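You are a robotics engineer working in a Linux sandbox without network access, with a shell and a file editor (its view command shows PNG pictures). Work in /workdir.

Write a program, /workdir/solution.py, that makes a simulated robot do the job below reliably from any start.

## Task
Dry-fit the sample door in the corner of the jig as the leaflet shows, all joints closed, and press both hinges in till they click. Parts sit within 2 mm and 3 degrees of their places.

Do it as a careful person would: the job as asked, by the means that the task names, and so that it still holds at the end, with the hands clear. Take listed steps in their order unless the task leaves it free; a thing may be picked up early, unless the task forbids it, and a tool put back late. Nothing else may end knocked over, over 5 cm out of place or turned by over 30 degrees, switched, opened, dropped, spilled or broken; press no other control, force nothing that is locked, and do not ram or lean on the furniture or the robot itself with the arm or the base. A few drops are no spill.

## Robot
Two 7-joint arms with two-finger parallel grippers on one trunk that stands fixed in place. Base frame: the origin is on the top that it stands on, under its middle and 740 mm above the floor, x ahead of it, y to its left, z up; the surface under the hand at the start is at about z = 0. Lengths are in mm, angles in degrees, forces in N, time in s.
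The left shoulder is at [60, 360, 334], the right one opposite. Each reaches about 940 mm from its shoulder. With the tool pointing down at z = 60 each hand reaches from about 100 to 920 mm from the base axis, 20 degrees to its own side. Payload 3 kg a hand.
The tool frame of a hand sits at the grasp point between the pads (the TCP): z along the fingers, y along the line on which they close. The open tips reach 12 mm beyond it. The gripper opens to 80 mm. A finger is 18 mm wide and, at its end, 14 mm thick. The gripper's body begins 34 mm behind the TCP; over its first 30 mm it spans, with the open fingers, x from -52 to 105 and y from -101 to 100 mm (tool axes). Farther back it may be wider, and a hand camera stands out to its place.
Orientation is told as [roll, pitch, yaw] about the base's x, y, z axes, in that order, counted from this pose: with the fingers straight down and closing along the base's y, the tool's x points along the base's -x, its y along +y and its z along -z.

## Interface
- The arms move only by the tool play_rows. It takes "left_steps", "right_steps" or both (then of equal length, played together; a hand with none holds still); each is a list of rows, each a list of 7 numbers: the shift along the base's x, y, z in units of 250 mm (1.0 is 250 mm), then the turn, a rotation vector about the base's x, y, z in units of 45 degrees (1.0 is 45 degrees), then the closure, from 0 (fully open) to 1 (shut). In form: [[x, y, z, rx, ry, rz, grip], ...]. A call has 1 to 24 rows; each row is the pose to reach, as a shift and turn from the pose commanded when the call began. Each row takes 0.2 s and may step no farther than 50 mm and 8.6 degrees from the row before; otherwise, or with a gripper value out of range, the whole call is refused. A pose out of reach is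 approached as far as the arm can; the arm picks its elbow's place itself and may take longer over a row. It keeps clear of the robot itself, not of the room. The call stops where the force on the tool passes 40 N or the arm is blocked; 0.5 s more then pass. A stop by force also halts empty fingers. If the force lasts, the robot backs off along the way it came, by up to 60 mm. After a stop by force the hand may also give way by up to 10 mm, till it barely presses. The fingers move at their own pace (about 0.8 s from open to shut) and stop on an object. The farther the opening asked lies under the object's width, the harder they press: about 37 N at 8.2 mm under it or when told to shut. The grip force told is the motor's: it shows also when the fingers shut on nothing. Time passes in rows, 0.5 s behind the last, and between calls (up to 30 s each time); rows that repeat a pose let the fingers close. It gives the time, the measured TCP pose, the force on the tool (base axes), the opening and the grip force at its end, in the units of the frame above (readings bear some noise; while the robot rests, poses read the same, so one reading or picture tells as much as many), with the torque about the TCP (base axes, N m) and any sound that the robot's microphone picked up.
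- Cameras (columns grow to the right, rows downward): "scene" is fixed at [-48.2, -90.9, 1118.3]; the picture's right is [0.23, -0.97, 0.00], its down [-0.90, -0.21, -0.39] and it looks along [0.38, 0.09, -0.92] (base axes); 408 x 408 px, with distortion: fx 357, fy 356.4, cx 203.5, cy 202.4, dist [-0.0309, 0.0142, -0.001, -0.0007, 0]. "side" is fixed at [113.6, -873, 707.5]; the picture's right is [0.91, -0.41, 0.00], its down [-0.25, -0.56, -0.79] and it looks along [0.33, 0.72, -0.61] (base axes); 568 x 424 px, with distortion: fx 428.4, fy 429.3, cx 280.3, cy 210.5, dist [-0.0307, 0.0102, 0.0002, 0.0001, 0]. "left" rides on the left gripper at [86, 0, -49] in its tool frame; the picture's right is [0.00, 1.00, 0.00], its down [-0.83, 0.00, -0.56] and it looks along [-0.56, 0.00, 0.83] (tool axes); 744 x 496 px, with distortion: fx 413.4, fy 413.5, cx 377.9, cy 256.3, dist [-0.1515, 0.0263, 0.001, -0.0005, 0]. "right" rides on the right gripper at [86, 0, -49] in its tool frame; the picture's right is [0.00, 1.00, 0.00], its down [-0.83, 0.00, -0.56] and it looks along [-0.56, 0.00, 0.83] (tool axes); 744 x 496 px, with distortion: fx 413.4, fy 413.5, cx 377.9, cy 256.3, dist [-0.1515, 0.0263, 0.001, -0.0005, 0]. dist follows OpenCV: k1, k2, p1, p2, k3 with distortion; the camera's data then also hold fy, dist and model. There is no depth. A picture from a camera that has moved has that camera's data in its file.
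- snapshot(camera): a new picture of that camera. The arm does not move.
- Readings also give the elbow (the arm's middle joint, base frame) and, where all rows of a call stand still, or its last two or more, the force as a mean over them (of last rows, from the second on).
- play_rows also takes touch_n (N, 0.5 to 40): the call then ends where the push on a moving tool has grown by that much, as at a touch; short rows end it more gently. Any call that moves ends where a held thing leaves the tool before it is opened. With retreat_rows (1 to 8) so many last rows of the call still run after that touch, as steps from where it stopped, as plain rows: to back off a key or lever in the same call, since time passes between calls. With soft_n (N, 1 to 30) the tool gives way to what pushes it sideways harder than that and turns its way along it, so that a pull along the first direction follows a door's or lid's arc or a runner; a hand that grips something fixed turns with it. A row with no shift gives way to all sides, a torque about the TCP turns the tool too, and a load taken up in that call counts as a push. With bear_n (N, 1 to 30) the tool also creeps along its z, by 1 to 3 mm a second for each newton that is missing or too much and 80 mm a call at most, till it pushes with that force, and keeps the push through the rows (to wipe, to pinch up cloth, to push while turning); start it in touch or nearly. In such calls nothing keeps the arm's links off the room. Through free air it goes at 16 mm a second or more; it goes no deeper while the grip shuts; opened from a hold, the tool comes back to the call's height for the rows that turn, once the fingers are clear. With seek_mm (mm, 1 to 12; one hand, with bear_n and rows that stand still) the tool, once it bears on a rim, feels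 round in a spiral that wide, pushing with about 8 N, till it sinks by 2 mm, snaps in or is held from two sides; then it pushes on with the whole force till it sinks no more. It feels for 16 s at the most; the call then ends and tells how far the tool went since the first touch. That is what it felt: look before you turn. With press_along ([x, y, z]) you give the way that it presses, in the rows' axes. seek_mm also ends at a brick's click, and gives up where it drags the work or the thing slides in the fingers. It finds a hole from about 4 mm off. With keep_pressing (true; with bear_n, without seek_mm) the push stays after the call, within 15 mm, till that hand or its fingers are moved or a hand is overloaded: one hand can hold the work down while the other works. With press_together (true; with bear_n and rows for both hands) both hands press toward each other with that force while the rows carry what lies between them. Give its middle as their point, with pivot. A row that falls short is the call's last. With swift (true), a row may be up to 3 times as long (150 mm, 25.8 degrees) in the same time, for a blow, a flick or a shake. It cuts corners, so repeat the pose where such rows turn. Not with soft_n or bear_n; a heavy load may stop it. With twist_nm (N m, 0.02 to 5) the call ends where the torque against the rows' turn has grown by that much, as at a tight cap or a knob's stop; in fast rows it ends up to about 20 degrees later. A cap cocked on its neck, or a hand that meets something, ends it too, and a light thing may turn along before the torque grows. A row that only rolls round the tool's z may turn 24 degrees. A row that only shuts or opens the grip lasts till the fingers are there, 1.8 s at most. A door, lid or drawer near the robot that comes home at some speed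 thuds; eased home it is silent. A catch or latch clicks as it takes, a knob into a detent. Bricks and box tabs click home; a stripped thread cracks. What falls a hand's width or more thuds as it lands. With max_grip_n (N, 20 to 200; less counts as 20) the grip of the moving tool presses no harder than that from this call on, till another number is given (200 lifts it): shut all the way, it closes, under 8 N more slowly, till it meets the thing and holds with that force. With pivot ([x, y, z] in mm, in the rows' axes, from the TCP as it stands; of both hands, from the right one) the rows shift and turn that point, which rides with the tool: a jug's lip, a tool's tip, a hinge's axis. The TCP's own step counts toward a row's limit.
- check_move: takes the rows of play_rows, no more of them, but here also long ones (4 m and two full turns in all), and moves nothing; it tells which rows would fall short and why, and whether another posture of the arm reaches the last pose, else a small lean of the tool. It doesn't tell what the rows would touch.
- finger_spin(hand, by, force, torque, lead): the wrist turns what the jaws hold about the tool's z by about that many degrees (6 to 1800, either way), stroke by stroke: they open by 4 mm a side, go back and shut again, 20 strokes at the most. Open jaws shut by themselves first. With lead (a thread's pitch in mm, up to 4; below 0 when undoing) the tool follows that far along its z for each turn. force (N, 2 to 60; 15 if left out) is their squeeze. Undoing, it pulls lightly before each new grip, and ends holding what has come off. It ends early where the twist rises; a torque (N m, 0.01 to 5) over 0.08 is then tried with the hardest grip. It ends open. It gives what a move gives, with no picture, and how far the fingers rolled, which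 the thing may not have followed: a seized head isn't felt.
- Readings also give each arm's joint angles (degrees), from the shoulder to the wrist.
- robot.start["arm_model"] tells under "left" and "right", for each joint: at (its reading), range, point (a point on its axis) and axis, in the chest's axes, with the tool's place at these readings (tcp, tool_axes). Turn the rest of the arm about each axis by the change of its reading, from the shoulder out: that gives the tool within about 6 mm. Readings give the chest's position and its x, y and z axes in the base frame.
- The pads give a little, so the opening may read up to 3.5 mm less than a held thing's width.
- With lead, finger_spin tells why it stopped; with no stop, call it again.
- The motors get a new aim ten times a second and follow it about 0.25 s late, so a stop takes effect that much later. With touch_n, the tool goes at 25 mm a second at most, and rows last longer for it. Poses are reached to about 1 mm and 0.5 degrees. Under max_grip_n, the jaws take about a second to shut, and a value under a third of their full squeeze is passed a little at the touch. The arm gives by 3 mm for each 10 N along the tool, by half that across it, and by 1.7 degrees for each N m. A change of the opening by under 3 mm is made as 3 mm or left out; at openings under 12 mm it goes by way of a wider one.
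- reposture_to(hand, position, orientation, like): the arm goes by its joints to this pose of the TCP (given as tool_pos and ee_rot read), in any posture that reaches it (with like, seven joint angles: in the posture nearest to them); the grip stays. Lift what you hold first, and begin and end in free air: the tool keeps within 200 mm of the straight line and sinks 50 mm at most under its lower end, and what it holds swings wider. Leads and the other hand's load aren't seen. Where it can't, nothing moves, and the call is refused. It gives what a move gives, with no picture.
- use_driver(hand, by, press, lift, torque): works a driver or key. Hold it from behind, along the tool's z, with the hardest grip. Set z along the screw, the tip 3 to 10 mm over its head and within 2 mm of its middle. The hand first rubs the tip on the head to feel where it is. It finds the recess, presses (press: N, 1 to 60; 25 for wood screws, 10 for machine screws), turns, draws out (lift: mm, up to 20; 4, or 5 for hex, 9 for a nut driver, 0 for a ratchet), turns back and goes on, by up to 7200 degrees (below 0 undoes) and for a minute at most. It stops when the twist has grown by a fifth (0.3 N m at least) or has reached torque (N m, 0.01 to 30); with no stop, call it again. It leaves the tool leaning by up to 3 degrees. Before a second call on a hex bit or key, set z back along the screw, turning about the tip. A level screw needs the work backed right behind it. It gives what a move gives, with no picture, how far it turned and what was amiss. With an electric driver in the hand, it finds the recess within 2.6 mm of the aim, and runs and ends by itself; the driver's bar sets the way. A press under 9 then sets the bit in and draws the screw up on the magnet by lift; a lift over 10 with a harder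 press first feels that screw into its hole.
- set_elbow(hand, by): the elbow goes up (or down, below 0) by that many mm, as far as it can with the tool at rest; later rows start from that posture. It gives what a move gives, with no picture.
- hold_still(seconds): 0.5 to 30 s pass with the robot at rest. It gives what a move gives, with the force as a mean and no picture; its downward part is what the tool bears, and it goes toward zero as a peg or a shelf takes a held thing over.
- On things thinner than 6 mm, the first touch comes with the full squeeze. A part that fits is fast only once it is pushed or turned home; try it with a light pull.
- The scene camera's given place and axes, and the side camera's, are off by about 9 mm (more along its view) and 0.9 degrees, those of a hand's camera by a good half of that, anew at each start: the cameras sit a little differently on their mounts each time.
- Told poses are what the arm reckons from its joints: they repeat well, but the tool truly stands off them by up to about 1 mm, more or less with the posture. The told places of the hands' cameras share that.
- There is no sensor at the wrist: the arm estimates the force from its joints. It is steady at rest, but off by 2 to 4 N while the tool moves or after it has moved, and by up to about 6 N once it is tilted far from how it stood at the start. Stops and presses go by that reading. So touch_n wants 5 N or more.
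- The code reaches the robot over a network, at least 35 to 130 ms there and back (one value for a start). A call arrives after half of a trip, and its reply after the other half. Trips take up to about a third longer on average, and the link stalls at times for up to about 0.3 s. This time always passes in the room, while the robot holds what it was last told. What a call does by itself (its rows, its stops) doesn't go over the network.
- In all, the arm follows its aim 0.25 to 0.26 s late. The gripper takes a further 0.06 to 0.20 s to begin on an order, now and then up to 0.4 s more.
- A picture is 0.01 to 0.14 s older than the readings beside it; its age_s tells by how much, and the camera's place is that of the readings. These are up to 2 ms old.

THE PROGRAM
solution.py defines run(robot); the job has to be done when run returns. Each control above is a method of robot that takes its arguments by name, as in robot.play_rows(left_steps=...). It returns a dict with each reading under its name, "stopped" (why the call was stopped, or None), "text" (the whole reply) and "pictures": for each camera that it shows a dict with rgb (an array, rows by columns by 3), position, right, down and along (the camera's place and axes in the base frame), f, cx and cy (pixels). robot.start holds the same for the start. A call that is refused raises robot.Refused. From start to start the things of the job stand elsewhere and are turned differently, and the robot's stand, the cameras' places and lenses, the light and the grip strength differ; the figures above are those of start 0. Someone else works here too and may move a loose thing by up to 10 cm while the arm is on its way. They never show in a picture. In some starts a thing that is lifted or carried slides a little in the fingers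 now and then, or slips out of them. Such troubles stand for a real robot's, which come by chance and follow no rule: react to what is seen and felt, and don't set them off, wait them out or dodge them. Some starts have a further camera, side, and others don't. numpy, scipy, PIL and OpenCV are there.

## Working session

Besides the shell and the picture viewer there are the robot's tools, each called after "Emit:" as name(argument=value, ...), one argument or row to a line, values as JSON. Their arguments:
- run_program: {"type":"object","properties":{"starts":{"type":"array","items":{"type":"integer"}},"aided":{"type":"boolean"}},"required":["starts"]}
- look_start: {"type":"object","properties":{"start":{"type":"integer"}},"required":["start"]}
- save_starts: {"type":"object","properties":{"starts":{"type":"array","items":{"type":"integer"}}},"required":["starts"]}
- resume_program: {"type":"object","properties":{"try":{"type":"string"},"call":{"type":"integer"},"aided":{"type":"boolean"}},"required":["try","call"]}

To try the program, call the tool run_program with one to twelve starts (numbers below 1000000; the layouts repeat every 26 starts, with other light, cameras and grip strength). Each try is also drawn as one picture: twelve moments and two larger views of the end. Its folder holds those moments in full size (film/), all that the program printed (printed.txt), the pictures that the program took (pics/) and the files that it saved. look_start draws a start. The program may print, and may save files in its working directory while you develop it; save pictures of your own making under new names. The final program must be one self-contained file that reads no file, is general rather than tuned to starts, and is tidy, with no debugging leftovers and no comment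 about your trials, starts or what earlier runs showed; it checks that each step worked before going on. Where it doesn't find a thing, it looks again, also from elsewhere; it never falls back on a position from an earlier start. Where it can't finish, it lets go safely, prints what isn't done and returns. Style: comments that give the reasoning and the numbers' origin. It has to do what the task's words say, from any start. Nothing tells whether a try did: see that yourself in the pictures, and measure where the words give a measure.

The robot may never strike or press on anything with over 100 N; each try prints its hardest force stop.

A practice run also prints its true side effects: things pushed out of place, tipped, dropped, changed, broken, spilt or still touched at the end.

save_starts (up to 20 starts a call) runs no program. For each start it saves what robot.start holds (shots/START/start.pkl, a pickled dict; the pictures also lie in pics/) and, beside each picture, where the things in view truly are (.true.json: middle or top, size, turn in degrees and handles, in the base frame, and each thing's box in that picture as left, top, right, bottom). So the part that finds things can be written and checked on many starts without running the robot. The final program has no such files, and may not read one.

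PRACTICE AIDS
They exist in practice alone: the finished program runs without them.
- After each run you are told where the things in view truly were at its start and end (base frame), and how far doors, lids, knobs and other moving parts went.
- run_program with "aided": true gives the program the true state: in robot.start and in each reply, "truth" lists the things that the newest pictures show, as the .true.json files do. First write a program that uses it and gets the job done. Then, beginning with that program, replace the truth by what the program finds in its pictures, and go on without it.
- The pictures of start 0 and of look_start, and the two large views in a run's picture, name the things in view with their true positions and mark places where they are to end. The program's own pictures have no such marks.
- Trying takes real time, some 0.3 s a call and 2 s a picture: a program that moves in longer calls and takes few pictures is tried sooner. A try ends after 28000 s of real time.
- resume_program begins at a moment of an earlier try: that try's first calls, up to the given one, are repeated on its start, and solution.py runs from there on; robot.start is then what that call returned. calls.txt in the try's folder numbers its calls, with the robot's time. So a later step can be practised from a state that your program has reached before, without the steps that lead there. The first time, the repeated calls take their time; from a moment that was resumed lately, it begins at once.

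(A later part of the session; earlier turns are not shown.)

```bash
cd /workdir; wc -l dev/p*.py; cat dev/p0_head.py dev/p1_motion.py
```

```text
   21 dev/p0_head.py
  446 dev/p1_motion.py
  340 dev/p2_vision.py
   85 dev/p3_things.py
  379 dev/p4_shop.py
  563 dev/p5_job.py
 1834 total
import itertools
import math

import cv2
import numpy as np
from scipy.ndimage import map_coordinates
from scipy.optimize import least_squares
from scipy.spatial.transform import Rotation


class Trouble(Exception):
    """A step did not go as planned; whoever catches it looks again or gives up."""


class OutOfReach(Trouble):
    """No arm has a posture for what was asked; nothing has moved."""


class Lost(Trouble):
    """A search of the whole table did not turn up a part."""


# ---------------------------------------------------------------------------------------------
# Rotations
# ---------------------------------------------------------------------------------------------

def turn(axis, degrees):
    """Rotation matrix (or a stack of them) about x, y or z (0, 1, 2)."""
    cos, sin = np.cos(np.radians(degrees)), np.sin(np.radians(degrees))
    i, j = (axis + 1) % 3, (axis + 2) % 3
    out = np.zeros(np.shape(degrees) + (3, 3))
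    out[..., axis, axis] = 1
    out[..., i, i] = out[..., j, j] = cos
    out[..., j, i], out[..., i, j] = sin, -sin
    return out


def apply(rot, vec):
    return np.einsum("...ij,...j->...i", rot, vec)


def vec(*values):
    return np.array(values, float)


def wrap(degrees, period=360.0):
    return (degrees + period / 2) % period - period / 2


UP = vec(0, 0, 1)
TOOL_DOWN = np.diag([-1.0, 1.0, -1.0])      # the tool's axes at roll = pitch = yaw = 0


def tool_axes(yaw, pitch=0.0, roll=0.0):
    """The fingers close across the heading `yaw` and the camera looks along it. A positive
    pitch leans the wrist forward along the heading."""
    return turn(2, yaw) @ turn(1, pitch) @ turn(0, roll) @ TOOL_DOWN


def tool_angles(axes):
    """Roll, pitch and yaw of a tool's axes."""
    return Rotation.from_matrix(axes @ TOOL_DOWN).as_euler("xyz", degrees=True)


class Pose:
    """A rigid placement: origin `p` and axes `R` (columns) in a parent frame."""

    def __init__(self, p, R):
        self.p, self.R = np.array(p, float), np.array(R, float)

    @staticmethod
    def flat(x, y, z, yaw):
        return Pose((x, y, z), turn(2, yaw))

    def __call__(self, points):
        return np.asarray(points, float) @ self.R.T + self.p

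    def __mul__(self, other):
        return Pose(self(other.p), self.R @ other.R)

    def inverse(self):
        return Pose(-self.R.T @ self.p, self.R.T)

    def shifted(self, by):
        return Pose(self.p + by, self.R)

    @property
    def yaw(self):
        return math.degrees(math.atan2(self.R[1, 0], self.R[0, 0]))


def above(pose, height):
    return pose.shifted(UP * height)


# ---------------------------------------------------------------------------------------------
# Arms
# ---------------------------------------------------------------------------------------------

# Link vectors with all joints at zero (arm straight up), worked out from robot.start["arm_model"]:
# shoulder to elbow, elbow to wrist, wrist to TCP. The joints turn about z, y, z, y, z, y, z.
UPPER_ARM, FOREARM, HAND = vec(82.5, 0, 316), vec(-82.5, 0, 384), vec(-88, 0, 207)
TIP = 12.0                                  # the finger tips lie this far beyond the TCP
FINGER_WIDTH, FINGER_THICK = 18.0, 14.0
FULL_GAP = 80.0
FINGER_TIPS = vec(*[(0, y, TIP) for y in range(-54, 55, 27)])      # at any opening

# Balls that cover an arm: (link, x, y, z, radius). Links 0 to 3 count from the shoulder, 4 from
# the elbow, 5 from the wrist, 7 from the TCP. The hand's come from the robot's description.
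BALLS = np.array([
    (0, 0, 0, -270, 80), (0, -70, 0, -270, 80), (0, 0, 0, -180, 60), (0, 0, 0, -110, 60),
    (1, 0, 62, 0, 72), (1, 0, -62, 0, 72), (1, 0, 0, 0, 60), (2, 0, 0, 90, 60),
    (2, 0, 0, 160, 58), (2, 0, 0, 230, 58), (3, 82, 55, 316, 58), (3, 82, -55, 316, 58),
    (4, -82, 0, 100, 58), (4, -82, 0, 170, 56), (5, 0, 70, -130, 35), (5, 0, -70, -130, 35),
    (5, 0, 70, -70, 40), (5, 0, -70, -70, 40), (5, 0, 60, 0, 52), (5, 0, -60, 0, 52),
    (7, 0, 0, -235, 48), (7, 0, 0, -185, 48), (7, 0, 0, -130, 50), (7, 0, 70, -66, 33),
    (7, 0, -70, -66, 33), (7, 0, 25, -66, 33), (7, 0, -25, -66, 33), (7, 86, 0, -52, 24),
    (7, 55, 0, -85, 18), (7, -32, 0, -60, 24), (7, -48, -48, -135, 30), (7, 0, 95, -115, 12),
    (7, 0, 46, -14, 12), (7, 0, -46, -14, 12)], float)
BALL_LINK, BALL_AT, BALL_RADIUS = BALLS[:, 0].astype(int), BALLS[:, 1:4], BALLS[:, 4]
FINGER_BALLS = 2                            # the last two: they are meant to come near things
OWN_MARGIN = 34.0                           # the robot refuses a posture with less between the balls
# The camera post stands on the base's origin, with a thicker foot.
POST = np.array([(10, 0, 60, 75)] + [(0, 0, z, 40) for z in range(150, 900, 60)], float)

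# The outer parts lie only some 30 mm from the table's edges; this is 100 mm in (jig's frame).
WELL_INSIDE = vec(-140, -240), vec(400, 700)


def with_tips(load):
    return FINGER_TIPS if load is None else np.vstack([load, FINGER_TIPS])


class Room:
    """What the arms have to keep off. The robot avoids only itself."""

    def __init__(self):
        self.solids = {}                    # name: convex body as (outward normals, offsets)

    def set_box(self, name, pose, low, high, cuts=()):
        """A box in the frame `pose`, less the half spaces `cuts` (normal, point on the plane)."""
        faces = [(-axis, low) for axis in np.eye(3)] + [(axis, high) for axis in np.eye(3)]
        faces += list(cuts)
        normals = np.array([pose.R @ n / np.linalg.norm(n) for n, _ in faces])
        self.solids[name] = normals, (normals * pose([at for _, at in faces])).sum(1)

    def distance(self, points, passing):
        """The solid named "target" is what the hand goes for or holds: it counts only for an empty
        hand in `passing`."""
        out = np.full(points.shape[:-1], 500.0)
        for name, (normals, offsets) in self.solids.items():
            if passing or name != "target":
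                out = np.minimum(out, (points @ normals.T - offsets).max(-1))
        return out


class Arm:
    """One arm. Long moves go through planned joint postures, since many parts lie so near a
    shoulder that only a folded wrist reaches them; short ones are straight rows. Poses count in
    `frame`, which is the base's until the arm has seen the jig and the jig's from then on."""

    def __init__(self, robot, name, room):
        self.robot, self.name, self.room = robot, name, room
        self.side = 1 if name == "left" else -1
        self.shoulder = vec(60, 360 * self.side, 334)
        self.signs = vec(-self.side, 1, -self.side, 1, -self.side, 1, -self.side)
        self.low, self.high = np.array(robot.start["arm_model"][name]["range"], float).T
        self.other = None
        self.shunned = np.zeros((0, 7))     # postures that the robot has refused to go to
        self.frame = Pose.flat(0, 0, 0, 0)
        self.mount = np.zeros(6)            # the hand camera's error of seat, see View
        self.clicked = False
        self.read(robot.start)
        self.aim = self.pose
        self.parked = self.joints           # where this arm waits while the other one moves
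        self.closure = float(np.clip(1 - self.gap / FULL_GAP, 0, 1))

    def read(self, reply):
        roll, pitch, yaw = reply[self.name + "_ee_rot"]
        self.pose = self.frame.inverse() * Pose(reply[self.name + "_tool_pos"], tool_axes(yaw, pitch, roll))
        self.joints = np.array(reply[self.name + "_joint angles"], float)
        self.force = np.array(reply[self.name + "_ft_force"], float) @ self.frame.R
        self.gap = reply[self.name + "_finger_gap"]
        self.clicked |= any(sound in str(reply.get("heard")) for sound in ("snap", "click"))
        self.reply = reply

    def shift_frame(self, to):
        self.frame, self.aim = self.frame * to, to.inverse() * self.aim
        self.read(self.reply)

    # -- kinematics ---------------------------------------------------------------------------

    def frames(self, joints):
        """Axes and origins of the links 0 to 7 for a stack of postures."""
        angles = joints * self.signs
        axes = [np.broadcast_to(np.eye(3), joints.shape[:-1] + (3, 3))]
        for j in range(7):
            axes.append(axes[-1] @ turn(1 if j % 2 else 2, angles[..., j]))
        shoulder = self.shoulder + 0 * joints[..., :3]
        elbow = shoulder + axes[3] @ UPPER_ARM
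        wrist = elbow + axes[4] @ FOREARM
        origins = [shoulder] * 4 + [elbow, wrist, wrist, wrist + axes[6] @ HAND]
        return np.stack(axes, -3), np.stack(origins, -2)

    def tool_at(self, joints):
        axes, origins = self.frames(joints)
        return Pose(origins[7], axes[7])

    def balls(self, joints):
        axes, origins = self.frames(joints)
        return origins[..., BALL_LINK, :] + apply(axes[..., BALL_LINK, :, :], BALL_AT)

    def postures(self, pose):
        """All postures that give a pose, NaN where there is none. The last joint is stepped
        through its range; it fixes the wrist point, and the rest follows in closed form, with
        two choices at the wrist and two at the shoulder. A row keeps its meaning between poses."""
        pose = self.frame * pose
        q7 = np.arange(self.low[6] + 4, self.high[6] - 3, 4.0) * self.signs[6]
        axes6 = pose.R @ turn(2, -q7)
        reach = pose.p - axes6 @ HAND - self.shoulder
        upper, fore = np.linalg.norm(UPPER_ARM), np.linalg.norm(FOREARM)
        kink = math.asin(UPPER_ARM[0] / upper) - math.asin(FOREARM[0] / fore)
        found = []
        with np.errstate(invalid="ignore", divide="ignore"):
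            q4 = np.degrees(kink + np.arccos(((reach ** 2).sum(1) - upper ** 2 - fore ** 2)
                                             / (2 * upper * fore)))
            in4 = turn(1, -q4) @ UPPER_ARM + FOREARM
            in6 = apply(axes6.transpose(0, 2, 1), reach)
            spread = np.arccos(in4[:, 2] / np.hypot(in6[:, 0], in6[:, 2]))
            for wrist in (1, -1):
                q6 = wrap(np.degrees(np.arctan2(-in6[:, 0], in6[:, 2]) + wrist * spread) - 90) + 90
                in5 = apply(turn(1, q6), in6)
                q5 = np.degrees(np.arctan2(-in5[:, 1] / in4[:, 0], in5[:, 0] / in4[:, 0]))
                m = axes6 @ turn(1, -q6) @ turn(2, -q5) @ turn(1, -q4)
                for s in (1, -1):
                    first = np.c_[np.arctan2(s * m[:, 1, 2], s * m[:, 0, 2]),
                                  s * np.arccos(m[:, 2, 2]),
                                  np.arctan2(s * m[:, 2, 1], -s * m[:, 2, 0])]
                    found.append(np.c_[np.degrees(first), q4, q5, q6, q7] * self.signs)
        return np.vstack(found)

    def clearances(self, joints, passing=False):
        """Distance to spare from the robot's own parts, and from the table and the room's solids."""
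        balls = self.balls(joints)
        near, far, moving = BALL_LINK <= 2, BALL_LINK >= 5, BALL_LINK >= 2
        own = np.linalg.norm(balls[:, near, None] - balls[:, None, far], axis=-1)
        own = (own - BALL_RADIUS[near, None] - BALL_RADIUS[far]).min((1, 2))
        fixed = np.vstack([POST, np.c_[self.other.balls(self.other.parked), BALL_RADIUS]])
        rest = np.linalg.norm(balls[:, moving, None] - fixed[:, :3], axis=-1)
        rest = (rest - BALL_RADIUS[moving, None] - fixed[:, 3]).min((1, 2))
        room = self.room.distance(balls[:, moving], passing) - BALL_RADIUS[moving]
        table = (balls[:, moving, 2] - BALL_RADIUS[moving])[:, :-FINGER_BALLS]
        return np.minimum(own, rest + 10) - OWN_MARGIN, np.minimum(room.min(1), table.min(1))

    def strain(self, joints):
        """How awkward postures are: near a joint's end or near a collision; inf if impossible."""
        margin = np.minimum(joints - self.low, self.high - joints).min(1)
        out = np.full(len(joints), np.inf)
        ok = margin > 2
        if ok.any():
            own, room = self.clearances(joints[ok])
            cost = (np.maximum(0, 1 - margin[ok] / 16) ** 2 * 12
                    + np.maximum(0, 1 - own / 25) ** 2 * 12
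                    + np.maximum(0, 1 - room / 25) ** 2 * 10
                    + (np.abs(joints[ok, None] - self.shunned).max(2) < 15).sum(1) * 8)
            out[ok] = np.where((own > -5) & (room > 3), cost, np.inf)
        return out

    def choices(self, poses):
        """Postures for the first of some nearby poses from which rows reach the others too,
        as (costs, postures), best first."""
        stack = np.stack([self.postures(pose) for pose in poses])
        swing = np.abs(stack - stack[0]).max((0, 2))
        inside = ((stack > self.low + 2) & (stack < self.high - 2)).all((0, 2)) & (swing < 70)
        if not inside.any():
            return np.zeros(0), np.zeros((0, 7))
        stack, swing = stack[:, inside], swing[inside]
        first = stack[0]
        cost = np.max([self.strain(joints) for joints in stack], 0)
        # An upright elbow and an unfolded wrist leave rows the most freedom.
        cost += (first[:, 2] / 70) ** 2 + (first[:, 4] / 110) ** 2 + (swing / 50) ** 2
        cost += np.abs(first - self.joints).max(1) / 200
        order = np.argsort(cost)[:np.isfinite(cost).sum()]
        return cost[order], first[order]

    def cost(self, poses):
        costs, _ = self.choices(poses)
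        return costs[0] if len(costs) else np.inf

    # -- long moves ---------------------------------------------------------------------------

    def leg_costs(self, starts, ends, floor, load, steps=14):
        """Costs of straight joint moves. Finger tips and `load` (points in tool axes, or None) stay
        above `floor`. A load is best kept low and well inside the table's edges, in case it slips."""
        share = np.linspace(0, 1, steps)[None, :, None]
        joints = (starts[:, None] * (1 - share) + ends[:, None] * share).reshape(-1, 7)
        own, room = self.clearances(joints, load is None)
        axes, origins = self.frames(joints)
        points = origins[:, 7, None] + with_tips(load) @ axes[:, 7].transpose(0, 2, 1)
        height, risk = points[..., 2].min(1), np.zeros(len(joints))
        room = np.minimum(room, self.room.distance(points, load is None).min(1))
        if load is not None:
            fixed = np.vstack([POST, np.c_[self.balls(self.joints), BALL_RADIUS][BALL_LINK == 0],
                               np.c_[self.other.balls(self.other.parked), BALL_RADIUS]])
            apart = np.linalg.norm(points[:, :, None] - fixed[:, :3], axis=-1) - fixed[:, 3]
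            room = np.minimum(room, apart.min((1, 2)))
            place = self.frame.inverse()(origins[:, 7])[:, :2]
            risk = height / 60 + np.abs(place - np.clip(place, *WELL_INSIDE)).sum(1) / 20
        own, room, height, risk = (v.reshape(len(starts), steps) for v in (own, room, height, risk))
        risk += np.maximum(0, 1 - own / 20) ** 2 * 8 + np.maximum(0, 1 - room / 30) ** 2 * 12
        # The balls are generous, so a move may begin inside one; it must not get any deeper.
        free = ((own.min(1) >= np.minimum(0, own[:, [0, -1]].min(1)) - 2)
                & (room.min(1) >= np.minimum(2, room[:, 0])) & (height.min(1) >= floor))
        return np.where(free, np.abs(ends - starts).max(1) / 100 + risk.mean(1), np.inf)

    def route(self, goal, floor, load, tries):
        """Postures to pass on the way to `goal`: none, or up to two drawn at random."""
        start = self.joints
        direct = self.leg_costs(start[None], goal[None], floor, load, 40)[0]
        rng = np.random.default_rng(tries)
        if tries == 0 and np.isfinite(direct) and load is None:
            return [goal]
        best, way = (direct if tries == 0 else np.inf), [goal]
        for scatter in (8, 20, 40):
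            share = rng.uniform(0, 1, (160, 1))
            vias = start + share * (goal - start) + rng.normal(0, scatter, (160, 7))
            vias = np.clip(vias, self.low + 5, self.high - 5)
            out = self.leg_costs(np.tile(start, (160, 1)), vias, floor, load) + self.strain(vias)
            back = self.leg_costs(vias, np.tile(goal, (160, 1)), floor, load) + self.strain(vias)
            options = [((out[i] + back[i]) * 0.7, [vias[i]]) for i in range(160)]
            if not np.isfinite(out + back).any():
                pairs = list(itertools.product(np.argsort(out)[:12], np.argsort(back)[:12]))
                middle = self.leg_costs(*(vias[list(k)] for k in zip(*pairs)), floor, load)
                options = [(out[i] + m + back[j], [vias[i], vias[j]])
                           for (i, j), m in zip(pairs, middle)]
            for cost, stops in sorted(options, key=lambda option: option[0])[:5]:
                chain = np.array([start, *stops, goal])
                if cost < best and np.isfinite(self.leg_costs(chain[:-1], chain[1:], floor, load, 40)).all():
                    best, way = cost, stops + [goal]
            if np.isfinite(best):
                return way
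        return None

    def easiest_chain(self, layers):
        """One posture from each of a series of `choices`, with small steps between them, as
        (cost, postures). The ends count in full, those passed on the way by a fifth."""
        if not all(len(costs) for costs, _ in layers):
            return np.inf, None
        total, trail = layers[0][0], []
        for (_, before), (costs, postures) in zip(layers, layers[1:]):
            through = total[:, None] + (np.abs(before[:, None] - postures).max(2) / 40) ** 3
            trail.append(through.argmin(0))
            total = through.min(0) + costs * (1 if len(trail) == len(layers) - 1 else 0.2)
        picks = [total.argmin()]
        for back in trail[::-1]:
            picks.append(back[picks[-1]])
        return total.min(), np.array([postures[k] for (_, postures), k in zip(layers, picks[::-1])])

    def glide(self, start, end, first, last, floor, load):
        """Postures that take a load from one pose to another just above `floor`, and what that costs
        beyond the best of `first` and `last`, the choices at the two ends. The way is straight or
        bows toward the table's middle, and the hand turns either way round."""
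        best = np.inf, None
        if not (len(first[0]) and len(last[0])):
            return best
        angles, change = tool_angles(start.R), wrap(tool_angles(end.R) - tool_angles(start.R))
        spins = [change] + [change - UP * 360 * np.sign(change[2])] * int(abs(change[2]) > 90)
        inward = np.sign(sum(WELL_INSIDE)[0] - start.p[0] - end.p[0])
        for bow, spin in itertools.product(vec(0, 130, 260) * inward, spins):
            count = math.ceil(max(np.hypot(np.linalg.norm(end.p - start.p), bow) / 75, np.abs(spin).max() / 25))
            layers = [first]
            for share in np.arange(1, count) / count:
                pose = Pose(start.p + (end.p - start.p) * share + (2 * bow * share * (1 - share), 0, 0),
                            tool_axes(*(angles + spin * share)[::-1]))
                layers.append(self.choices([above(pose, max(0, floor + 14 - pose(load)[:, 2].min()))]))
                if not len(layers[-1][0]):
                    break
            cost, chain = self.easiest_chain(layers + [last])
            cost -= first[0][0] + last[0][0]
            if cost < best[0]:
                # Between two postures the load sags a little.
                cost += self.leg_costs(chain[:-1], chain[1:], floor - 4, load).mean()
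                best = min(best, (cost, chain), key=lambda pair: pair[0])
            if best[0] < 5:
                break
        return best

    def follow(self, way):
        """Go through some postures; False if the robot refuses. The path is sent in short pieces,
        so that the robot has no room to choose a way of its own."""
        for stop in way:
            start = self.joints
            pieces = max(1, math.ceil(np.abs(stop - start).max() / 50))
            for k in range(1, pieces + 1):
                try:
                    self.reposture(start + (stop - start) * k / pieces)
                except self.robot.Refused:
                    self.shunned = np.vstack([self.shunned, start + (stop - start) * k / pieces])
                    return False
        return True

    def travel(self, poses, floor=45.0, load=None, like=None):
        """Go to the first of `poses`, in a posture that suits the others too, or else in `like`."""
        for tries in range(5):
            goals = self.choices(poses)[1] if like is None or tries > 1 else [like]
            if not len(goals):
                break
            lowest = min(floor, *(pose(with_tips(load))[:, 2].min() - 3 for pose in (self.pose, poses[0])))
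            way = self.route(goals[0], lowest, load, tries)
            if way and self.follow(way):
                return
            if not way and tries:
                self.shunned = np.vstack([self.shunned, goals[0]])
        raise Trouble(f"the {self.name} arm finds no way to {poses[0].p.round()}")

    def reposture(self, joints):
        pose = self.tool_at(joints)
        reply = self.robot.reposture_to(hand=self.name, position=pose.p.tolist(),
                                        orientation=tool_angles(pose.R).tolist(), like=joints.tolist())
        self.read(reply)
        self.aim = self.pose if reply["stopped"] else self.frame.inverse() * pose
        if reply["stopped"]:
            raise Trouble(f"the {self.name} arm was stopped: {reply['stopped']}")

    # -- short moves --------------------------------------------------------------------------

    def play(self, rows, **options):
        rows = [(np.reshape(row, (2, 3)) @ self.frame.R.T).ravel().tolist() + [self.closure] for row in rows]
        try:
            self.read(self.robot.play_rows(**{self.name + "_steps": rows}, **options))
        except self.robot.Refused as refusal:
            return f"refused: {refusal}"
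        return self.reply["stopped"]

    def move(self, goal, step=20.0, settle=0, **options):
        """A straight move, `step` mm a row, then `settle` rows at rest. Returns why it was
        stopped, or None."""
        while True:
            shift = goal.p - self.aim.p
            twist = Rotation.from_matrix(goal.R @ self.aim.R.T).as_rotvec(degrees=True)
            total = max(1, math.ceil(max(np.linalg.norm(shift) / step, np.linalg.norm(twist) / 6)))
            count = min(total, 24 - settle)
            rows = [np.r_[shift / 250, twist / 45] * k / total for k in range(1, count + 1)]
            stopped = self.play(rows + [rows[-1]] * (settle if count == total else 0), **options)
            share = count / total
            if stopped:                     # the commanded pose is then as far on as the tool got
                share = (self.pose.p - self.aim.p) @ shift / max(shift @ shift, 1e-6)
            part = Rotation.from_rotvec(twist * np.clip(share, 0, 1), degrees=True).as_matrix()
            self.aim = Pose(self.aim.p + shift * share, part @ self.aim.R)
            if not stopped and "short" in self.reply["text"]:
                stopped = "out of reach"
            if stopped and "row's line" not in stopped:
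                self.aim = self.pose
            if stopped or count == total:
                return stopped

    def go(self, goal, step=20.0, **options):
        """A straight move through what should be free air."""
        stopped = self.move(goal, step, **options)
        if stopped:
            raise Trouble(f"the {self.name} hand was stopped near {self.pose.p.round()}: {stopped}")

    def set_gap(self, gap, **options):
        self.closure = float(np.clip(1 - gap / FULL_GAP, 0, 1))
        if self.play([np.zeros(6)] * 2, **options):
            self.aim = self.pose
```

```bash
cd /workdir; cat dev/p2_vision.py dev/p3_things.py
```

```text
# ---------------------------------------------------------------------------------------------
# Seeing: known shapes are matched to the edges in the pictures
# ---------------------------------------------------------------------------------------------

CAMERA_AT = vec(86, 0, -49)                 # the hand camera's nominal place in tool axes
CAMERA_AXES = turn(1, -34.2) @ turn(2, 90)  # and its right, down and line of sight
BLUE, RED, ANY = 0, 1, 2                    # what an edge shows in: paint, bare wood, metal


def corners(low, high):
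    return np.array(list(itertools.product(*zip(low, high))), float)


class View:
    """One picture. `mount` is the camera's true seat relative to its told one (mm, degrees, in
    camera axes); all pictures of a camera share that array, so calibrating corrects them all."""

    def __init__(self, picture, arm=None):
        u, _, vt = np.linalg.svd(np.c_[picture["right"], picture["down"], picture["along"]])
        self.told, self.mount, self.arm = Pose(picture["position"], u @ vt), np.zeros(6), arm
        if arm:
            self.told, self.mount = arm.frame.inverse() * self.told, arm.mount
        self.focal = vec(picture["f"], picture.get("fy", picture["f"]))
        self.centre = vec(picture["cx"], picture["cy"])
        self.dist = np.array(picture.get("dist", np.zeros(5)), float)
        self.rgb = cv2.GaussianBlur(np.asarray(picture["rgb"], np.float32), (0, 0), 0.7)
        self.clear = np.zeros(self.rgb.shape[:2], np.uint8)
        self.clear[6:-6, 6:-6] = 1
        for side in (-1, 1) if arm else ():
            # The fingers stand in a hand camera's picture; they flare out towards their roots.
            inner = arm.gap / 2 - 3
            box = np.vstack([corners((-12, inner, -8), (12, inner + 21, TIP + 3)),
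                             corners((-12, inner, -28), (12, inner + 31, -20))]) * (1, side, 1)
            hull = cv2.convexHull(self.project(arm.pose(box)).round().astype(np.int32))
            cv2.fillConvexPoly(self.clear, hull, 0)

    @property
    def camera(self):
        seat = Rotation.from_rotvec(self.mount[3:], degrees=True).as_matrix()
        return self.told * Pose(self.mount[:3], seat)

    def project(self, points):
        camera = self.camera
        local = (points - camera.p) @ camera.R
        x, y = np.moveaxis(local[..., :2] / np.maximum(local[..., 2:], 1), -1, 0)
        r2 = np.minimum(x * x + y * y, 3.0)  # the lens model holds only inside the picture
        k1, k2, p1, p2, k3 = self.dist
        gain = 1 + r2 * (k1 + r2 * (k2 + r2 * k3))
        return np.stack([x * gain + 2 * p1 * x * y + p2 * (r2 + 2 * x * x),
                         y * gain + 2 * p2 * x * y + p1 * (r2 + 2 * y * y)], -1) * self.focal + self.centre

    def sees(self, pixels):
        col = np.clip(pixels[..., 0], 0, self.clear.shape[1] - 1).astype(int)
        row = np.clip(pixels[..., 1], 0, self.clear.shape[0] - 1).astype(int)
        return self.clear[row, col] > 0

    def colours(self, pixels):
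        flat = pixels.reshape(-1, 2)[:, ::-1].T
        values = [map_coordinates(self.rgb[..., c], flat, order=1, mode="nearest") for c in range(3)]
        return np.stack(values, -1).reshape(pixels.shape[:-1] + (3,))

    def warmth(self, points):
        """Log of red over blue at some points: near 0 on the grey paint, 0.5 and more on wood."""
        colours = self.colours(self.project(points)) + 4
        return np.log(colours[..., 0] / colours[..., 2])

    def find_edges(self, points, along, outward, kind, reach):
        """For model points, the nearest marked edge within `reach` pixels across the model's own.
        Paint and wood must be brighter inside; bare metal mirrors anything, so any step counts.
        Returns the edges' pixels, their normals and whether one was found."""
        pixels = self.project(points)
        tangent = self.project(points + along * 0.5) - pixels
        tangent /= np.linalg.norm(tangent, axis=1, keepdims=True) + 1e-9
        normal = tangent[:, ::-1] * (1, -1)
        normal *= np.sign(((self.project(points + outward * 0.5) - pixels) * normal).sum(1) + 1e-9)[:, None]
        offsets = np.arange(-reach - 1.5, reach + 1.51, 0.5)
        line = pixels[:, None] + normal[:, None] * offsets[:, None]
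        profile = sum(self.colours(line + tangent[:, None] * s) for s in (-1.5, 0, 1.5)) / 3
        step = profile[:, :-4] - profile[:, 4:]
        step = np.linalg.norm(step, axis=-1) / 1.7 if kind == ANY else step[..., 2 if kind == BLUE else 0]
        offsets = offsets[2:-2]
        peak = (step[:, 1:-1] >= step[:, :-2]) & (step[:, 1:-1] >= step[:, 2:])
        # On metal the nearest fair step is the likeliest; on paint the top face's is the strongest.
        worth = np.maximum(step[:, 1:-1], 0) ** (0.5 if kind == ANY else 1)
        worth = worth * peak * np.exp(-0.5 * (offsets[1:-1] / reach) ** 2)
        row, best = np.arange(len(points)), worth.argmax(1) + 1
        before, at, after = step[row, best - 1], step[row, best], step[row, best + 1]
        fine = np.clip(0.5 * (before - after) / (before - 2 * at + after - 1e-6), -1, 1)
        found = (worth.max(1) > 0) & (at > 3 + 0.035 * profile[row, best + 2].mean(-1))
        return pixels + normal * (offsets[best] + 0.5 * fine)[:, None], normal, found


class Prism:
    """A convex outline (anticlockwise in x, y) drawn from one height to another."""

    def __init__(self, outline, bottom, top):
        self.outline, self.bottom, self.top = np.array(outline, float), bottom, top
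        run = np.roll(self.outline, -1, 0) - self.outline
        self.sides = np.c_[run[:, 1], -run[:, 0], 0 * run[:, 0]] / np.linalg.norm(run, axis=1)[:, None]
        self.normals = np.vstack([self.sides, UP, -UP])
        self.offsets = np.r_[(self.sides[:, :2] * self.outline).sum(1), top, -bottom]

    @staticmethod
    def box(x0, x1, y0, y1, bottom, top):
        return Prism([(x0, y0), (x1, y0), (x1, y1), (x0, y1)], bottom, top)

    @staticmethod
    def round(x, y, radius, bottom, top, sides=24):
        angle = np.arange(sides) * 2 * math.pi / sides
        return Prism(np.c_[x + radius * np.cos(angle), y + radius * np.sin(angle)], bottom, top)

    def distance(self, points):
        return (points @ self.normals.T - self.offsets).max(-1)

    def hides(self, points, eye, grow):
        """Whether the lines from `points` to `eye` pass through this body, grown by `grow`."""
        start = points @ self.normals.T - self.offsets - grow
        slope = (eye - points) @ self.normals.T
        cross = -start / np.where(np.abs(slope) < 1e-9, 1e-9, slope)
        enter = np.where(slope < 0, cross, 0).max(1)
        return np.maximum(enter, 0) < np.minimum(np.where(slope >= 0, cross, 1).min(1), 1)

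    def edges(self, spacing, rims="tb", uprights=False, sides=None, inward=False):
        """Sample rows: point, direction, the two faces' normals."""
        rows = []
        for i in range(len(self.outline)) if sides is None else sides:
            a, b = self.outline[i], self.outline[(i + 1) % len(self.outline)]
            side = -self.sides[i] if inward else self.sides[i]
            lines = [(np.r_[a, z], np.r_[b, z], face) for rim, z, face in
                     (("t", self.top, UP), ("b", self.bottom, -UP)) if rim in rims]
            if uprights:
                lines.append((np.r_[a, self.bottom], np.r_[a, self.top], self.sides[i - 1]))
            for start, end, face in lines:
                length = np.linalg.norm(end - start)
                count = max(1, round(length / spacing), 4 if length > 14 else 0)
                for share in (np.arange(count) + 1) / (count + 1):
                    rows.append(np.r_[start + share * (end - start), (end - start) / length, side, face])
        return np.array(rows)


class Shape:
    """A thing's bodies and the groups of edges by which it is recognised. The groups named in
    `dark` are darker inside than outside. Those in `outlines` show only against what lies behind
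    the thing, those in `creases` only between two faces. On a side that faces the camera, the
    marked edge may be any of `drops` lower. Edges that lie over `firm` mm from the middle may be
    off in proportion, since a slightly wrong height changes the scale."""

    def __init__(self, kind, bodies, edges, outlines=(), creases=(), dark=(), drops=(0,), firm=np.inf):
        self.kind, self.bodies, self.drops = kind, bodies, drops
        table = np.vstack(edges)
        self.points, self.along, self.face, self.other_face = (table[:, i:i + 3] for i in (0, 3, 6, 9))
        self.group = np.concatenate([np.full(len(e), i) for i, e in enumerate(edges)])
        self.to_dark = self.face * np.where(np.isin(self.group, dark), -1, 1)[:, None]
        self.outline, self.crease = np.isin(self.group, outlines), np.isin(self.group, creases)
        self.group[self.crease] = 0         # too few of them show to be judged by themselves
        self.give = np.maximum(1, (self.points * self.face).sum(1) / firm)

    def shown(self, eye):
        """Which samples can be seen from `eye` (in the thing's own frame)."""
        sight = (eye - self.points) / np.linalg.norm(eye - self.points, axis=1, keepdims=True)
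        less, more = np.sort([(sight * self.face).sum(1), (sight * self.other_face).sum(1)], 0)
        shown = (more > 0) & ~(self.outline & (less > 0)) & ~(self.crease & (less < 0.12))
        for body in self.bodies:
            shown[shown] = ~body.hides(self.points[shown], eye, -0.15)
        return shown

    def samples(self, pose, view, covers=()):
        """Numbers of the samples that a view shows; `covers` are (pose, body) of things in the way.
        An edge that touches one of them counts as hidden too, as a closed joint shows no step."""
        eye = view.camera.p
        shown = self.shown(pose.inverse()(eye)) & view.sees(view.project(pose(self.points)))
        for place, body in covers:
            back = place.inverse()
            shown[shown] = ~body.hides(back(pose(self.points[shown])), back(eye), 1.5)
        return np.flatnonzero(shown)

    def match(self, pose, view, k, reach):
        """Pair the samples `k` with edges in a view. Returns for those that found one: their
        numbers, points, weights, and the edges' pixels and normals."""
        facing = ((pose.inverse()(view.camera.p) - self.points[k]) * self.face[k]).sum(1) > 0
        facing &= len(self.drops) > 1
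        lines = np.vstack([self.points[k] - np.outer(facing, UP) * drop for drop in self.drops])
        every = np.tile(k, len(self.drops))
        pixels, normals, found = view.find_edges(pose(lines), self.along[every] @ pose.R.T,
                                                 self.to_dark[every] @ pose.R.T, self.kind, reach)
        gaps = np.where(found, np.abs(((view.project(pose(lines)) - pixels) * normals).sum(1)), np.inf)
        best = gaps.reshape(-1, len(k)).argmin(0) * len(k) + np.arange(len(k))
        # Such a side may match by the wrong line, so the others get the greater say.
        weights, best = np.where(facing, 0.4, 1.0)[found[best]], best[found[best]]
        return every[best], lines[best], weights, pixels[best], normals[best]


ON_TABLE = (20, 20, 0, 0, 0, 10)            # how far a fit may shift (mm) and turn (degrees)


class Fit:
    """The pose at which a shape's edges best meet those in some views.

    `share` is the part of the shown edge samples that lie on an edge, `worst` the same for the
    poorest group. `slack` is how many mm the thing could be off along its worst-seen direction for
    a pixel's error, so it is large if, say, neither end of a board was seen. With `mount`, the
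    camera's seat is fitted too."""

    def __init__(self, shape, pose, views, free=ON_TABLE, covers=(), reaches=(9, 5, 3, 2, 2),
                 axes=np.eye(3), mount=None):
        free = np.r_[free, (15, 15, 25, 2, 2, 2) if mount is not None else ()]
        loose = np.flatnonzero(free)

        def placed(values):
            change = np.zeros(len(free))
            change[loose] = values
            if mount is not None:
                mount[:] = change[6:]
            spin = Rotation.from_rotvec(axes @ change[3:6], degrees=True).as_matrix()
            return Pose(pose.p + axes @ change[:3], spin @ pose.R)

        def misses(values):
            at = placed(values)
            gaps = [((view.project(at(points)) - pixels) * normals).sum(1) * weights / shape.give[k]
                    for view, (k, points, weights, pixels, normals) in matches]
            return np.concatenate(gaps + [values / free[loose]])

        values = np.r_[np.zeros(6), mount if mount is not None else ()][loose]
        for reach in reaches:
            at = placed(values)
            samples = [(view, shape.samples(at, view, covers)) for view in views]
            matches = [(view, shape.match(at, view, k, reach)) for view, k in samples if len(k)]
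            result = least_squares(misses, values, loss="cauchy", f_scale=reach / 4, max_nfev=15)
            values = result.x
        self.pose = placed(values)
        # A sample lies on an edge if it is within a pixel of it, or at close range within 0.4 mm.
        near = [match[2] * max(1, 0.4 * view.focal[0] / np.linalg.norm(view.camera.p - pose.p))
                for view, match in matches]
        good = np.abs(result.fun[:-len(loose)]) < np.concatenate(near + [[]])
        self.shown, self.hits = np.zeros((2, len(shape.points)))
        for _, k in samples:
            self.shown[k] += 1
        if matches:
            np.add.at(self.hits, np.concatenate([match[0] for _, match in matches]), good)
        self.share = self.hits.sum() / max(self.shown.sum(), 20)
        shown, hits = np.bincount(shape.group, self.shown), np.bincount(shape.group, self.hits)
        self.worst = min(hits[shown > 5] / shown[shown > 5], default=0.0)
        self.worth = self.share + self.worst / 4
        shifts = result.jac[:-len(loose)][good][:, loose < 3]
        self.slack = math.sqrt(4 / max(np.linalg.eigvalsh(shifts.T @ shifts)[0], 1e-3))


def around(pose, by):
    return [pose.shifted(shift) for shift in ((0, 0, 0), (by, 0, 0), (-by, 0, 0), (0, by, 0), (0, -by, 0))]


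def best_fit(shape, guesses, *args, **options):
    """Edges lie close together, so a fit may settle on the wrong ones; this is the best of those
    from several first guesses. A nearly perfect one ends the search."""
    best = None
    for guess in guesses:
        fit = Fit(shape, guess, *args, **options)
        best = fit if best is None or fit.worth > best.worth else best
        if best.worth > 1.05:
            break
    return best


class Plan:
    """Edges seen from above: pictures are laid onto level planes and their gradients averaged, so
    that an edge adds up on the plane of its own height. Shapes are then slid over these planes."""

    def __init__(self, views, low, high, cell):
        self.views, self.cell = views, cell
        self.grid = np.stack(np.meshgrid(*(np.arange(a, b, cell) for a, b in zip(low, high)),
                                         indexing="ij"), -1)
        self.layers, self.channels = {}, {}

    def layer(self, kind, height):
        if (kind, height) not in self.layers:
            points = np.dstack([self.grid, np.full(self.grid.shape[:2], height)])
            parts = []
            for view in self.views:
                pixels = view.project(points).astype(np.float32)
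                sight = view.camera.p - points
                weight = view.sees(pixels) * (sight[..., 2] / (sight ** 2).sum(-1) * 400) ** 4
                logs = np.log(cv2.remap(view.rgb, pixels, None, cv2.INTER_LINEAR) + 12)
                # Grey paint stands out from wood by being bluer as well as brighter.
                level = logs @ np.float32([(-0.55, 0, 1), (0.6, 0, 0), (0.3, 0.3, 0.3)][kind])
                level = cv2.GaussianBlur(level, (0, 0), 0.9)
                slope = np.dstack(np.gradient(level))
                slope /= np.linalg.norm(slope, axis=-1, keepdims=True) + 0.025
                parts.append((slope, weight.astype(np.float32)))
            total = sum(weight for _, weight in parts) + 1e-3
            self.layers[kind, height] = [slope * (weight / total)[..., None] for slope, weight in parts]
        return self.layers[kind, height]

    def channel(self, kind, height, sector, pad):
        """How strongly there is an edge that faces one of 24 directions."""
        key = kind, height, sector % (12 if kind == ANY else 24), pad
        if key not in self.channels:
            normal = np.float32([math.cos(sector * math.pi / 12), math.sin(sector * math.pi / 12)])
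            slopes = self.layer(kind, height)
            if kind == ANY:
                across = np.float32([-normal[1], normal[0]])
                value = sum(np.abs(s @ normal) - 0.8 * np.abs(s @ across) for s in slopes)
            else:
                value = -sum(slopes) @ normal
            self.channels[key] = np.pad(value, pad)
        return self.channels[key]

    def search(self, shape, rest, yaws, count):
        """The `count` best places, as (score, pose), for a shape that lies as `rest` does. Every
        group of edges has to show: else a rail would match anywhere along a stile."""
        k, normals = np.arange(len(shape.points)), shape.to_dark @ rest.R.T
        if shape.kind == ANY:
            k = k[shape.shown(rest.inverse()(vec(3, 2, 900))) & (np.abs(shape.along @ rest.R[2]) < 0.8)]
            normals = np.cross(shape.along[k] @ rest.R.T, UP)
        points = rest(shape.points[k])
        facing = np.degrees(np.arctan2(normals[:, 1], normals[:, 0]))
        heights = np.round(points[:, 2] / 6.2) * 6.2
        pad = int(np.linalg.norm(points[:, :2], axis=1).max() / self.cell) + 2
        groups = [np.flatnonzero(shape.group[k] == g) for g in np.unique(shape.group[k])]
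        groups = [members[::math.ceil(len(members) / 24)] for members in groups]
        rows, cols = self.grid.shape[:2]
        best, best_yaw = np.full((rows, cols), -1, np.float32), np.zeros((rows, cols))
        for yaw in yaws:
            steps = np.round((points @ turn(2, yaw).T)[:, :2] / self.cell).astype(int) + pad
            sums = np.zeros((len(groups), rows, cols), np.float32)
            for total, members in zip(sums, groups):
                for i in members:
                    channel = self.channel(shape.kind, heights[i], round((facing[i] + yaw) / 15), pad)
                    total += channel[steps[i, 0]:steps[i, 0] + rows, steps[i, 1]:steps[i, 1] + cols]
                total /= len(members)
            score = 0.65 * sums.mean(0) + 0.35 * sums.min(0)
            better = score > best
            best[better], best_yaw[better] = score[better], yaw
        found = []
        for _ in range(count):
            at = np.unravel_index(best.argmax(), best.shape)
            found.append((float(best[at]), Pose.flat(*self.grid[at], 0, best_yaw[at]) * rest))
            best[np.linalg.norm(self.grid - self.grid[at], axis=-1) < 25] = -1
        return found


# ---------------------------------------------------------------------------------------------
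# The things. All sizes were measured in calibrated hand-camera pictures.
# ---------------------------------------------------------------------------------------------

# The jig's frame has its origin on the table under the inner corner; x runs along the side
# fence (toward the robot), y along the back fence (to the right).
JIG_TOP, BATTEN_TOP, FENCE_TOP = 12.0, 18.6, 22.0
JIG_BODIES = [Prism.box(66, 192, 87, 103, JIG_TOP, BATTEN_TOP),
              Prism.box(66, 192, 202, 218, JIG_TOP, BATTEN_TOP),
              Prism.box(-22, 0, -22, 335, 0, FENCE_TOP), Prism.box(0, 284, -22, 0, 0, FENCE_TOP),
              Prism.box(0, 284, 0, 335, 0, JIG_TOP)]
# Only edges that stand against what lies behind them are used; the board is darker than the table.
JIG = Shape(RED, JIG_BODIES, [
    JIG_BODIES[0].edges(8, "t"), JIG_BODIES[1].edges(8, "t"),
    JIG_BODIES[2].edges(10, "t", sides=(1,)), JIG_BODIES[3].edges(10, "t", sides=(2,)),
    JIG_BODIES[4].edges(12, "t", sides=(1, 2))], outlines=range(5), dark=(4,))

# The leaflet is an A3 card that leans back behind the jig: x along its foot, y up its face.
LEAFLET_BODY = Prism.box(-210, 210, 0, 297, -1, 0)
LEAFLET = Shape(BLUE, [], [LEAFLET_BODY.edges(10, "t", sides=(side,)) for side in (0, 1, 3)])
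LEAFLET_SLOPE = 63.0


class Kind:
    """A kind of part: its shape, its bounding box and the ways it may rest on a level face."""

    def __init__(self, name, shape, low, high, rests, laid_out_on=0.0):
        self.name, self.shape, self.rests, self.laid_out_on = name, shape, rests, laid_out_on
        self.low, self.high = vec(*low), vec(*high)
        self.length, self.width, self.thick = self.high - self.low
        self.middle, self.corners = (self.low + self.high) / 2, corners(low, high)
        self.outline = np.vstack([self.middle + (self.corners - self.middle) * (share, 1, 1) for share in (1, 0.5)])
        self.body = Prism.box(low[0], high[0], low[1], high[1], low[2], high[2])


def board(name, length, width, drops, laid_out_on=0.0):
    """A board's frame lies in the middle of its top face, x along it, its groove toward -y. Seen
    from the side, its paint ends at one of the depths `drops`; the last is its thickness."""
    thick = drops[-1]
    body = Prism.box(-length / 2, length / 2, -width / 2, width / 2, -thick, 0)
    shape = Shape(BLUE, [body], [body.edges(4, "t", sides=(side,)) for side in range(4)], drops=drops, firm=60)
    return Kind(name, shape, (-length / 2, -width / 2, -thick), (length / 2, width / 2, 0),
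                [Pose.flat(0, 0, thick, 0)], laid_out_on)


FRAME_DROPS = 0, 6.3, 9, 19                 # the top, the groove or tenon, the fence, the bottom
BORED_STILE, PLAIN_STILE = (board(name, 305, 57, FRAME_DROPS) for name in ("bored stile", "plain stile"))
RAIL = board("rail", 143, 57, FRAME_DROPS)  # without its tenons, which add 9 mm at each end
SLAT = board("slat", 209, 39.5, (0, 6), laid_out_on=12)
DOOR_TOP, PANEL_TOP = JIG_TOP + RAIL.thick, BATTEN_TOP + SLAT.thick

# A hinge's frame: origin under the flange on the cup's axis, z up its arm, dowels toward -y.
CUP_DEPTH, ARM_WIDTH, ARM_MIDDLE, ARM_TOP = 11.5, 17.4, 11.7, 71.7
HINGE_BODIES = [
    Prism([(-7.8, 4.6), (7.8, 4.6), (8.7, 5.5), (8.7, 18), (7.8, 18.9), (-7.8, 18.9), (-8.7, 18),
           (-8.7, 5.5)], 14.7, ARM_TOP),
    Prism([(-31.8, -14.2), (31.8, -14.2), (31.8, 3.3), (16.3, 18), (-16.3, 18), (-31.8, 3.3)], 1.5, 2.7),
    Prism.round(0, 0, 17.4, -9.8, 1.7), Prism.round(-24, -6, 4, -9.3, 1.7, 12),
    Prism.round(24, -6, 4, -9.3, 1.7, 12), Prism.box(-6.9, 6.9, 3.1, 13.2, 2.7, 14.7),
    Prism.round(0, 0, 14, -CUP_DEPTH, -9.8, 8)]     # arm, flange, cup, dowels, link, the cup's taper


def marking(patch, face):
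    """The rim of a flat patch that lies on the x, y plane of the frame `face`."""
    rows = patch.edges(2.5, "t")
    return np.c_[face(rows[:, :3]), rows[:, 3:6] @ face.R.T, rows[:, 9:] @ face.R.T, 0 * rows[:, :3]]


# Besides its outline, a hinge shows a dark pocket in its flange and two dark spots on its arm.
HINGE_SHAPE = Shape(ANY, HINGE_BODIES, [
    np.vstack([HINGE_BODIES[0].edges(4, "tb", sides=(0, 2, 4, 6)), HINGE_BODIES[0].edges(4, "", True)]),
    np.vstack([HINGE_BODIES[1].edges(4), HINGE_BODIES[5].edges(3, "", True)]),
    np.vstack([body.edges(3.5, "b", True) for body in HINGE_BODIES[2:5]]),
    np.vstack([marking(Prism.box(-10.65, 10.65, -12.2, 13.8, 0, 0), Pose.flat(0, 0, 2.7, 0))]
              + [marking(Prism.round(0, z, 3.8, 0, 0, 10), Pose((0, 4.6, 0), turn(0, 90))) for z in (32.6, 55.3)]),
    Prism.box(-8.3, 8.3, 5, 18.5, 14.7, ARM_TOP).edges(4, "tb", True)], outlines=range(4), creases=(4,))
# It rests on the cup's rim and the arm's tip, stands on the cup, or lies on the arm's back.
HINGE = Kind("hinge", HINGE_SHAPE, (-32, -17.4, -CUP_DEPTH), (32, 19, ARM_TOP),
             [Pose((0, 0, z), turn(0, tilt)) for z, tilt in ((17.5, 107.5), (CUP_DEPTH, 0), (18.9, -90))])

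# The bores of one hinge, in the frame of the hinge that sits in them.
BORES = Shape(BLUE, [], [Prism.round(x, y, radius, -12, 0, sides).edges(9, "t", inward=True) for x, y, radius, sides
                         in ((0, 0, 17.75, 48), (-24, -6, 4.35, 12), (24, -6, 4.35, 12))])
SEATS = [Pose((x, 6, 0), np.eye(3)) for x in (-90, 90)]     # on the bored stile
```

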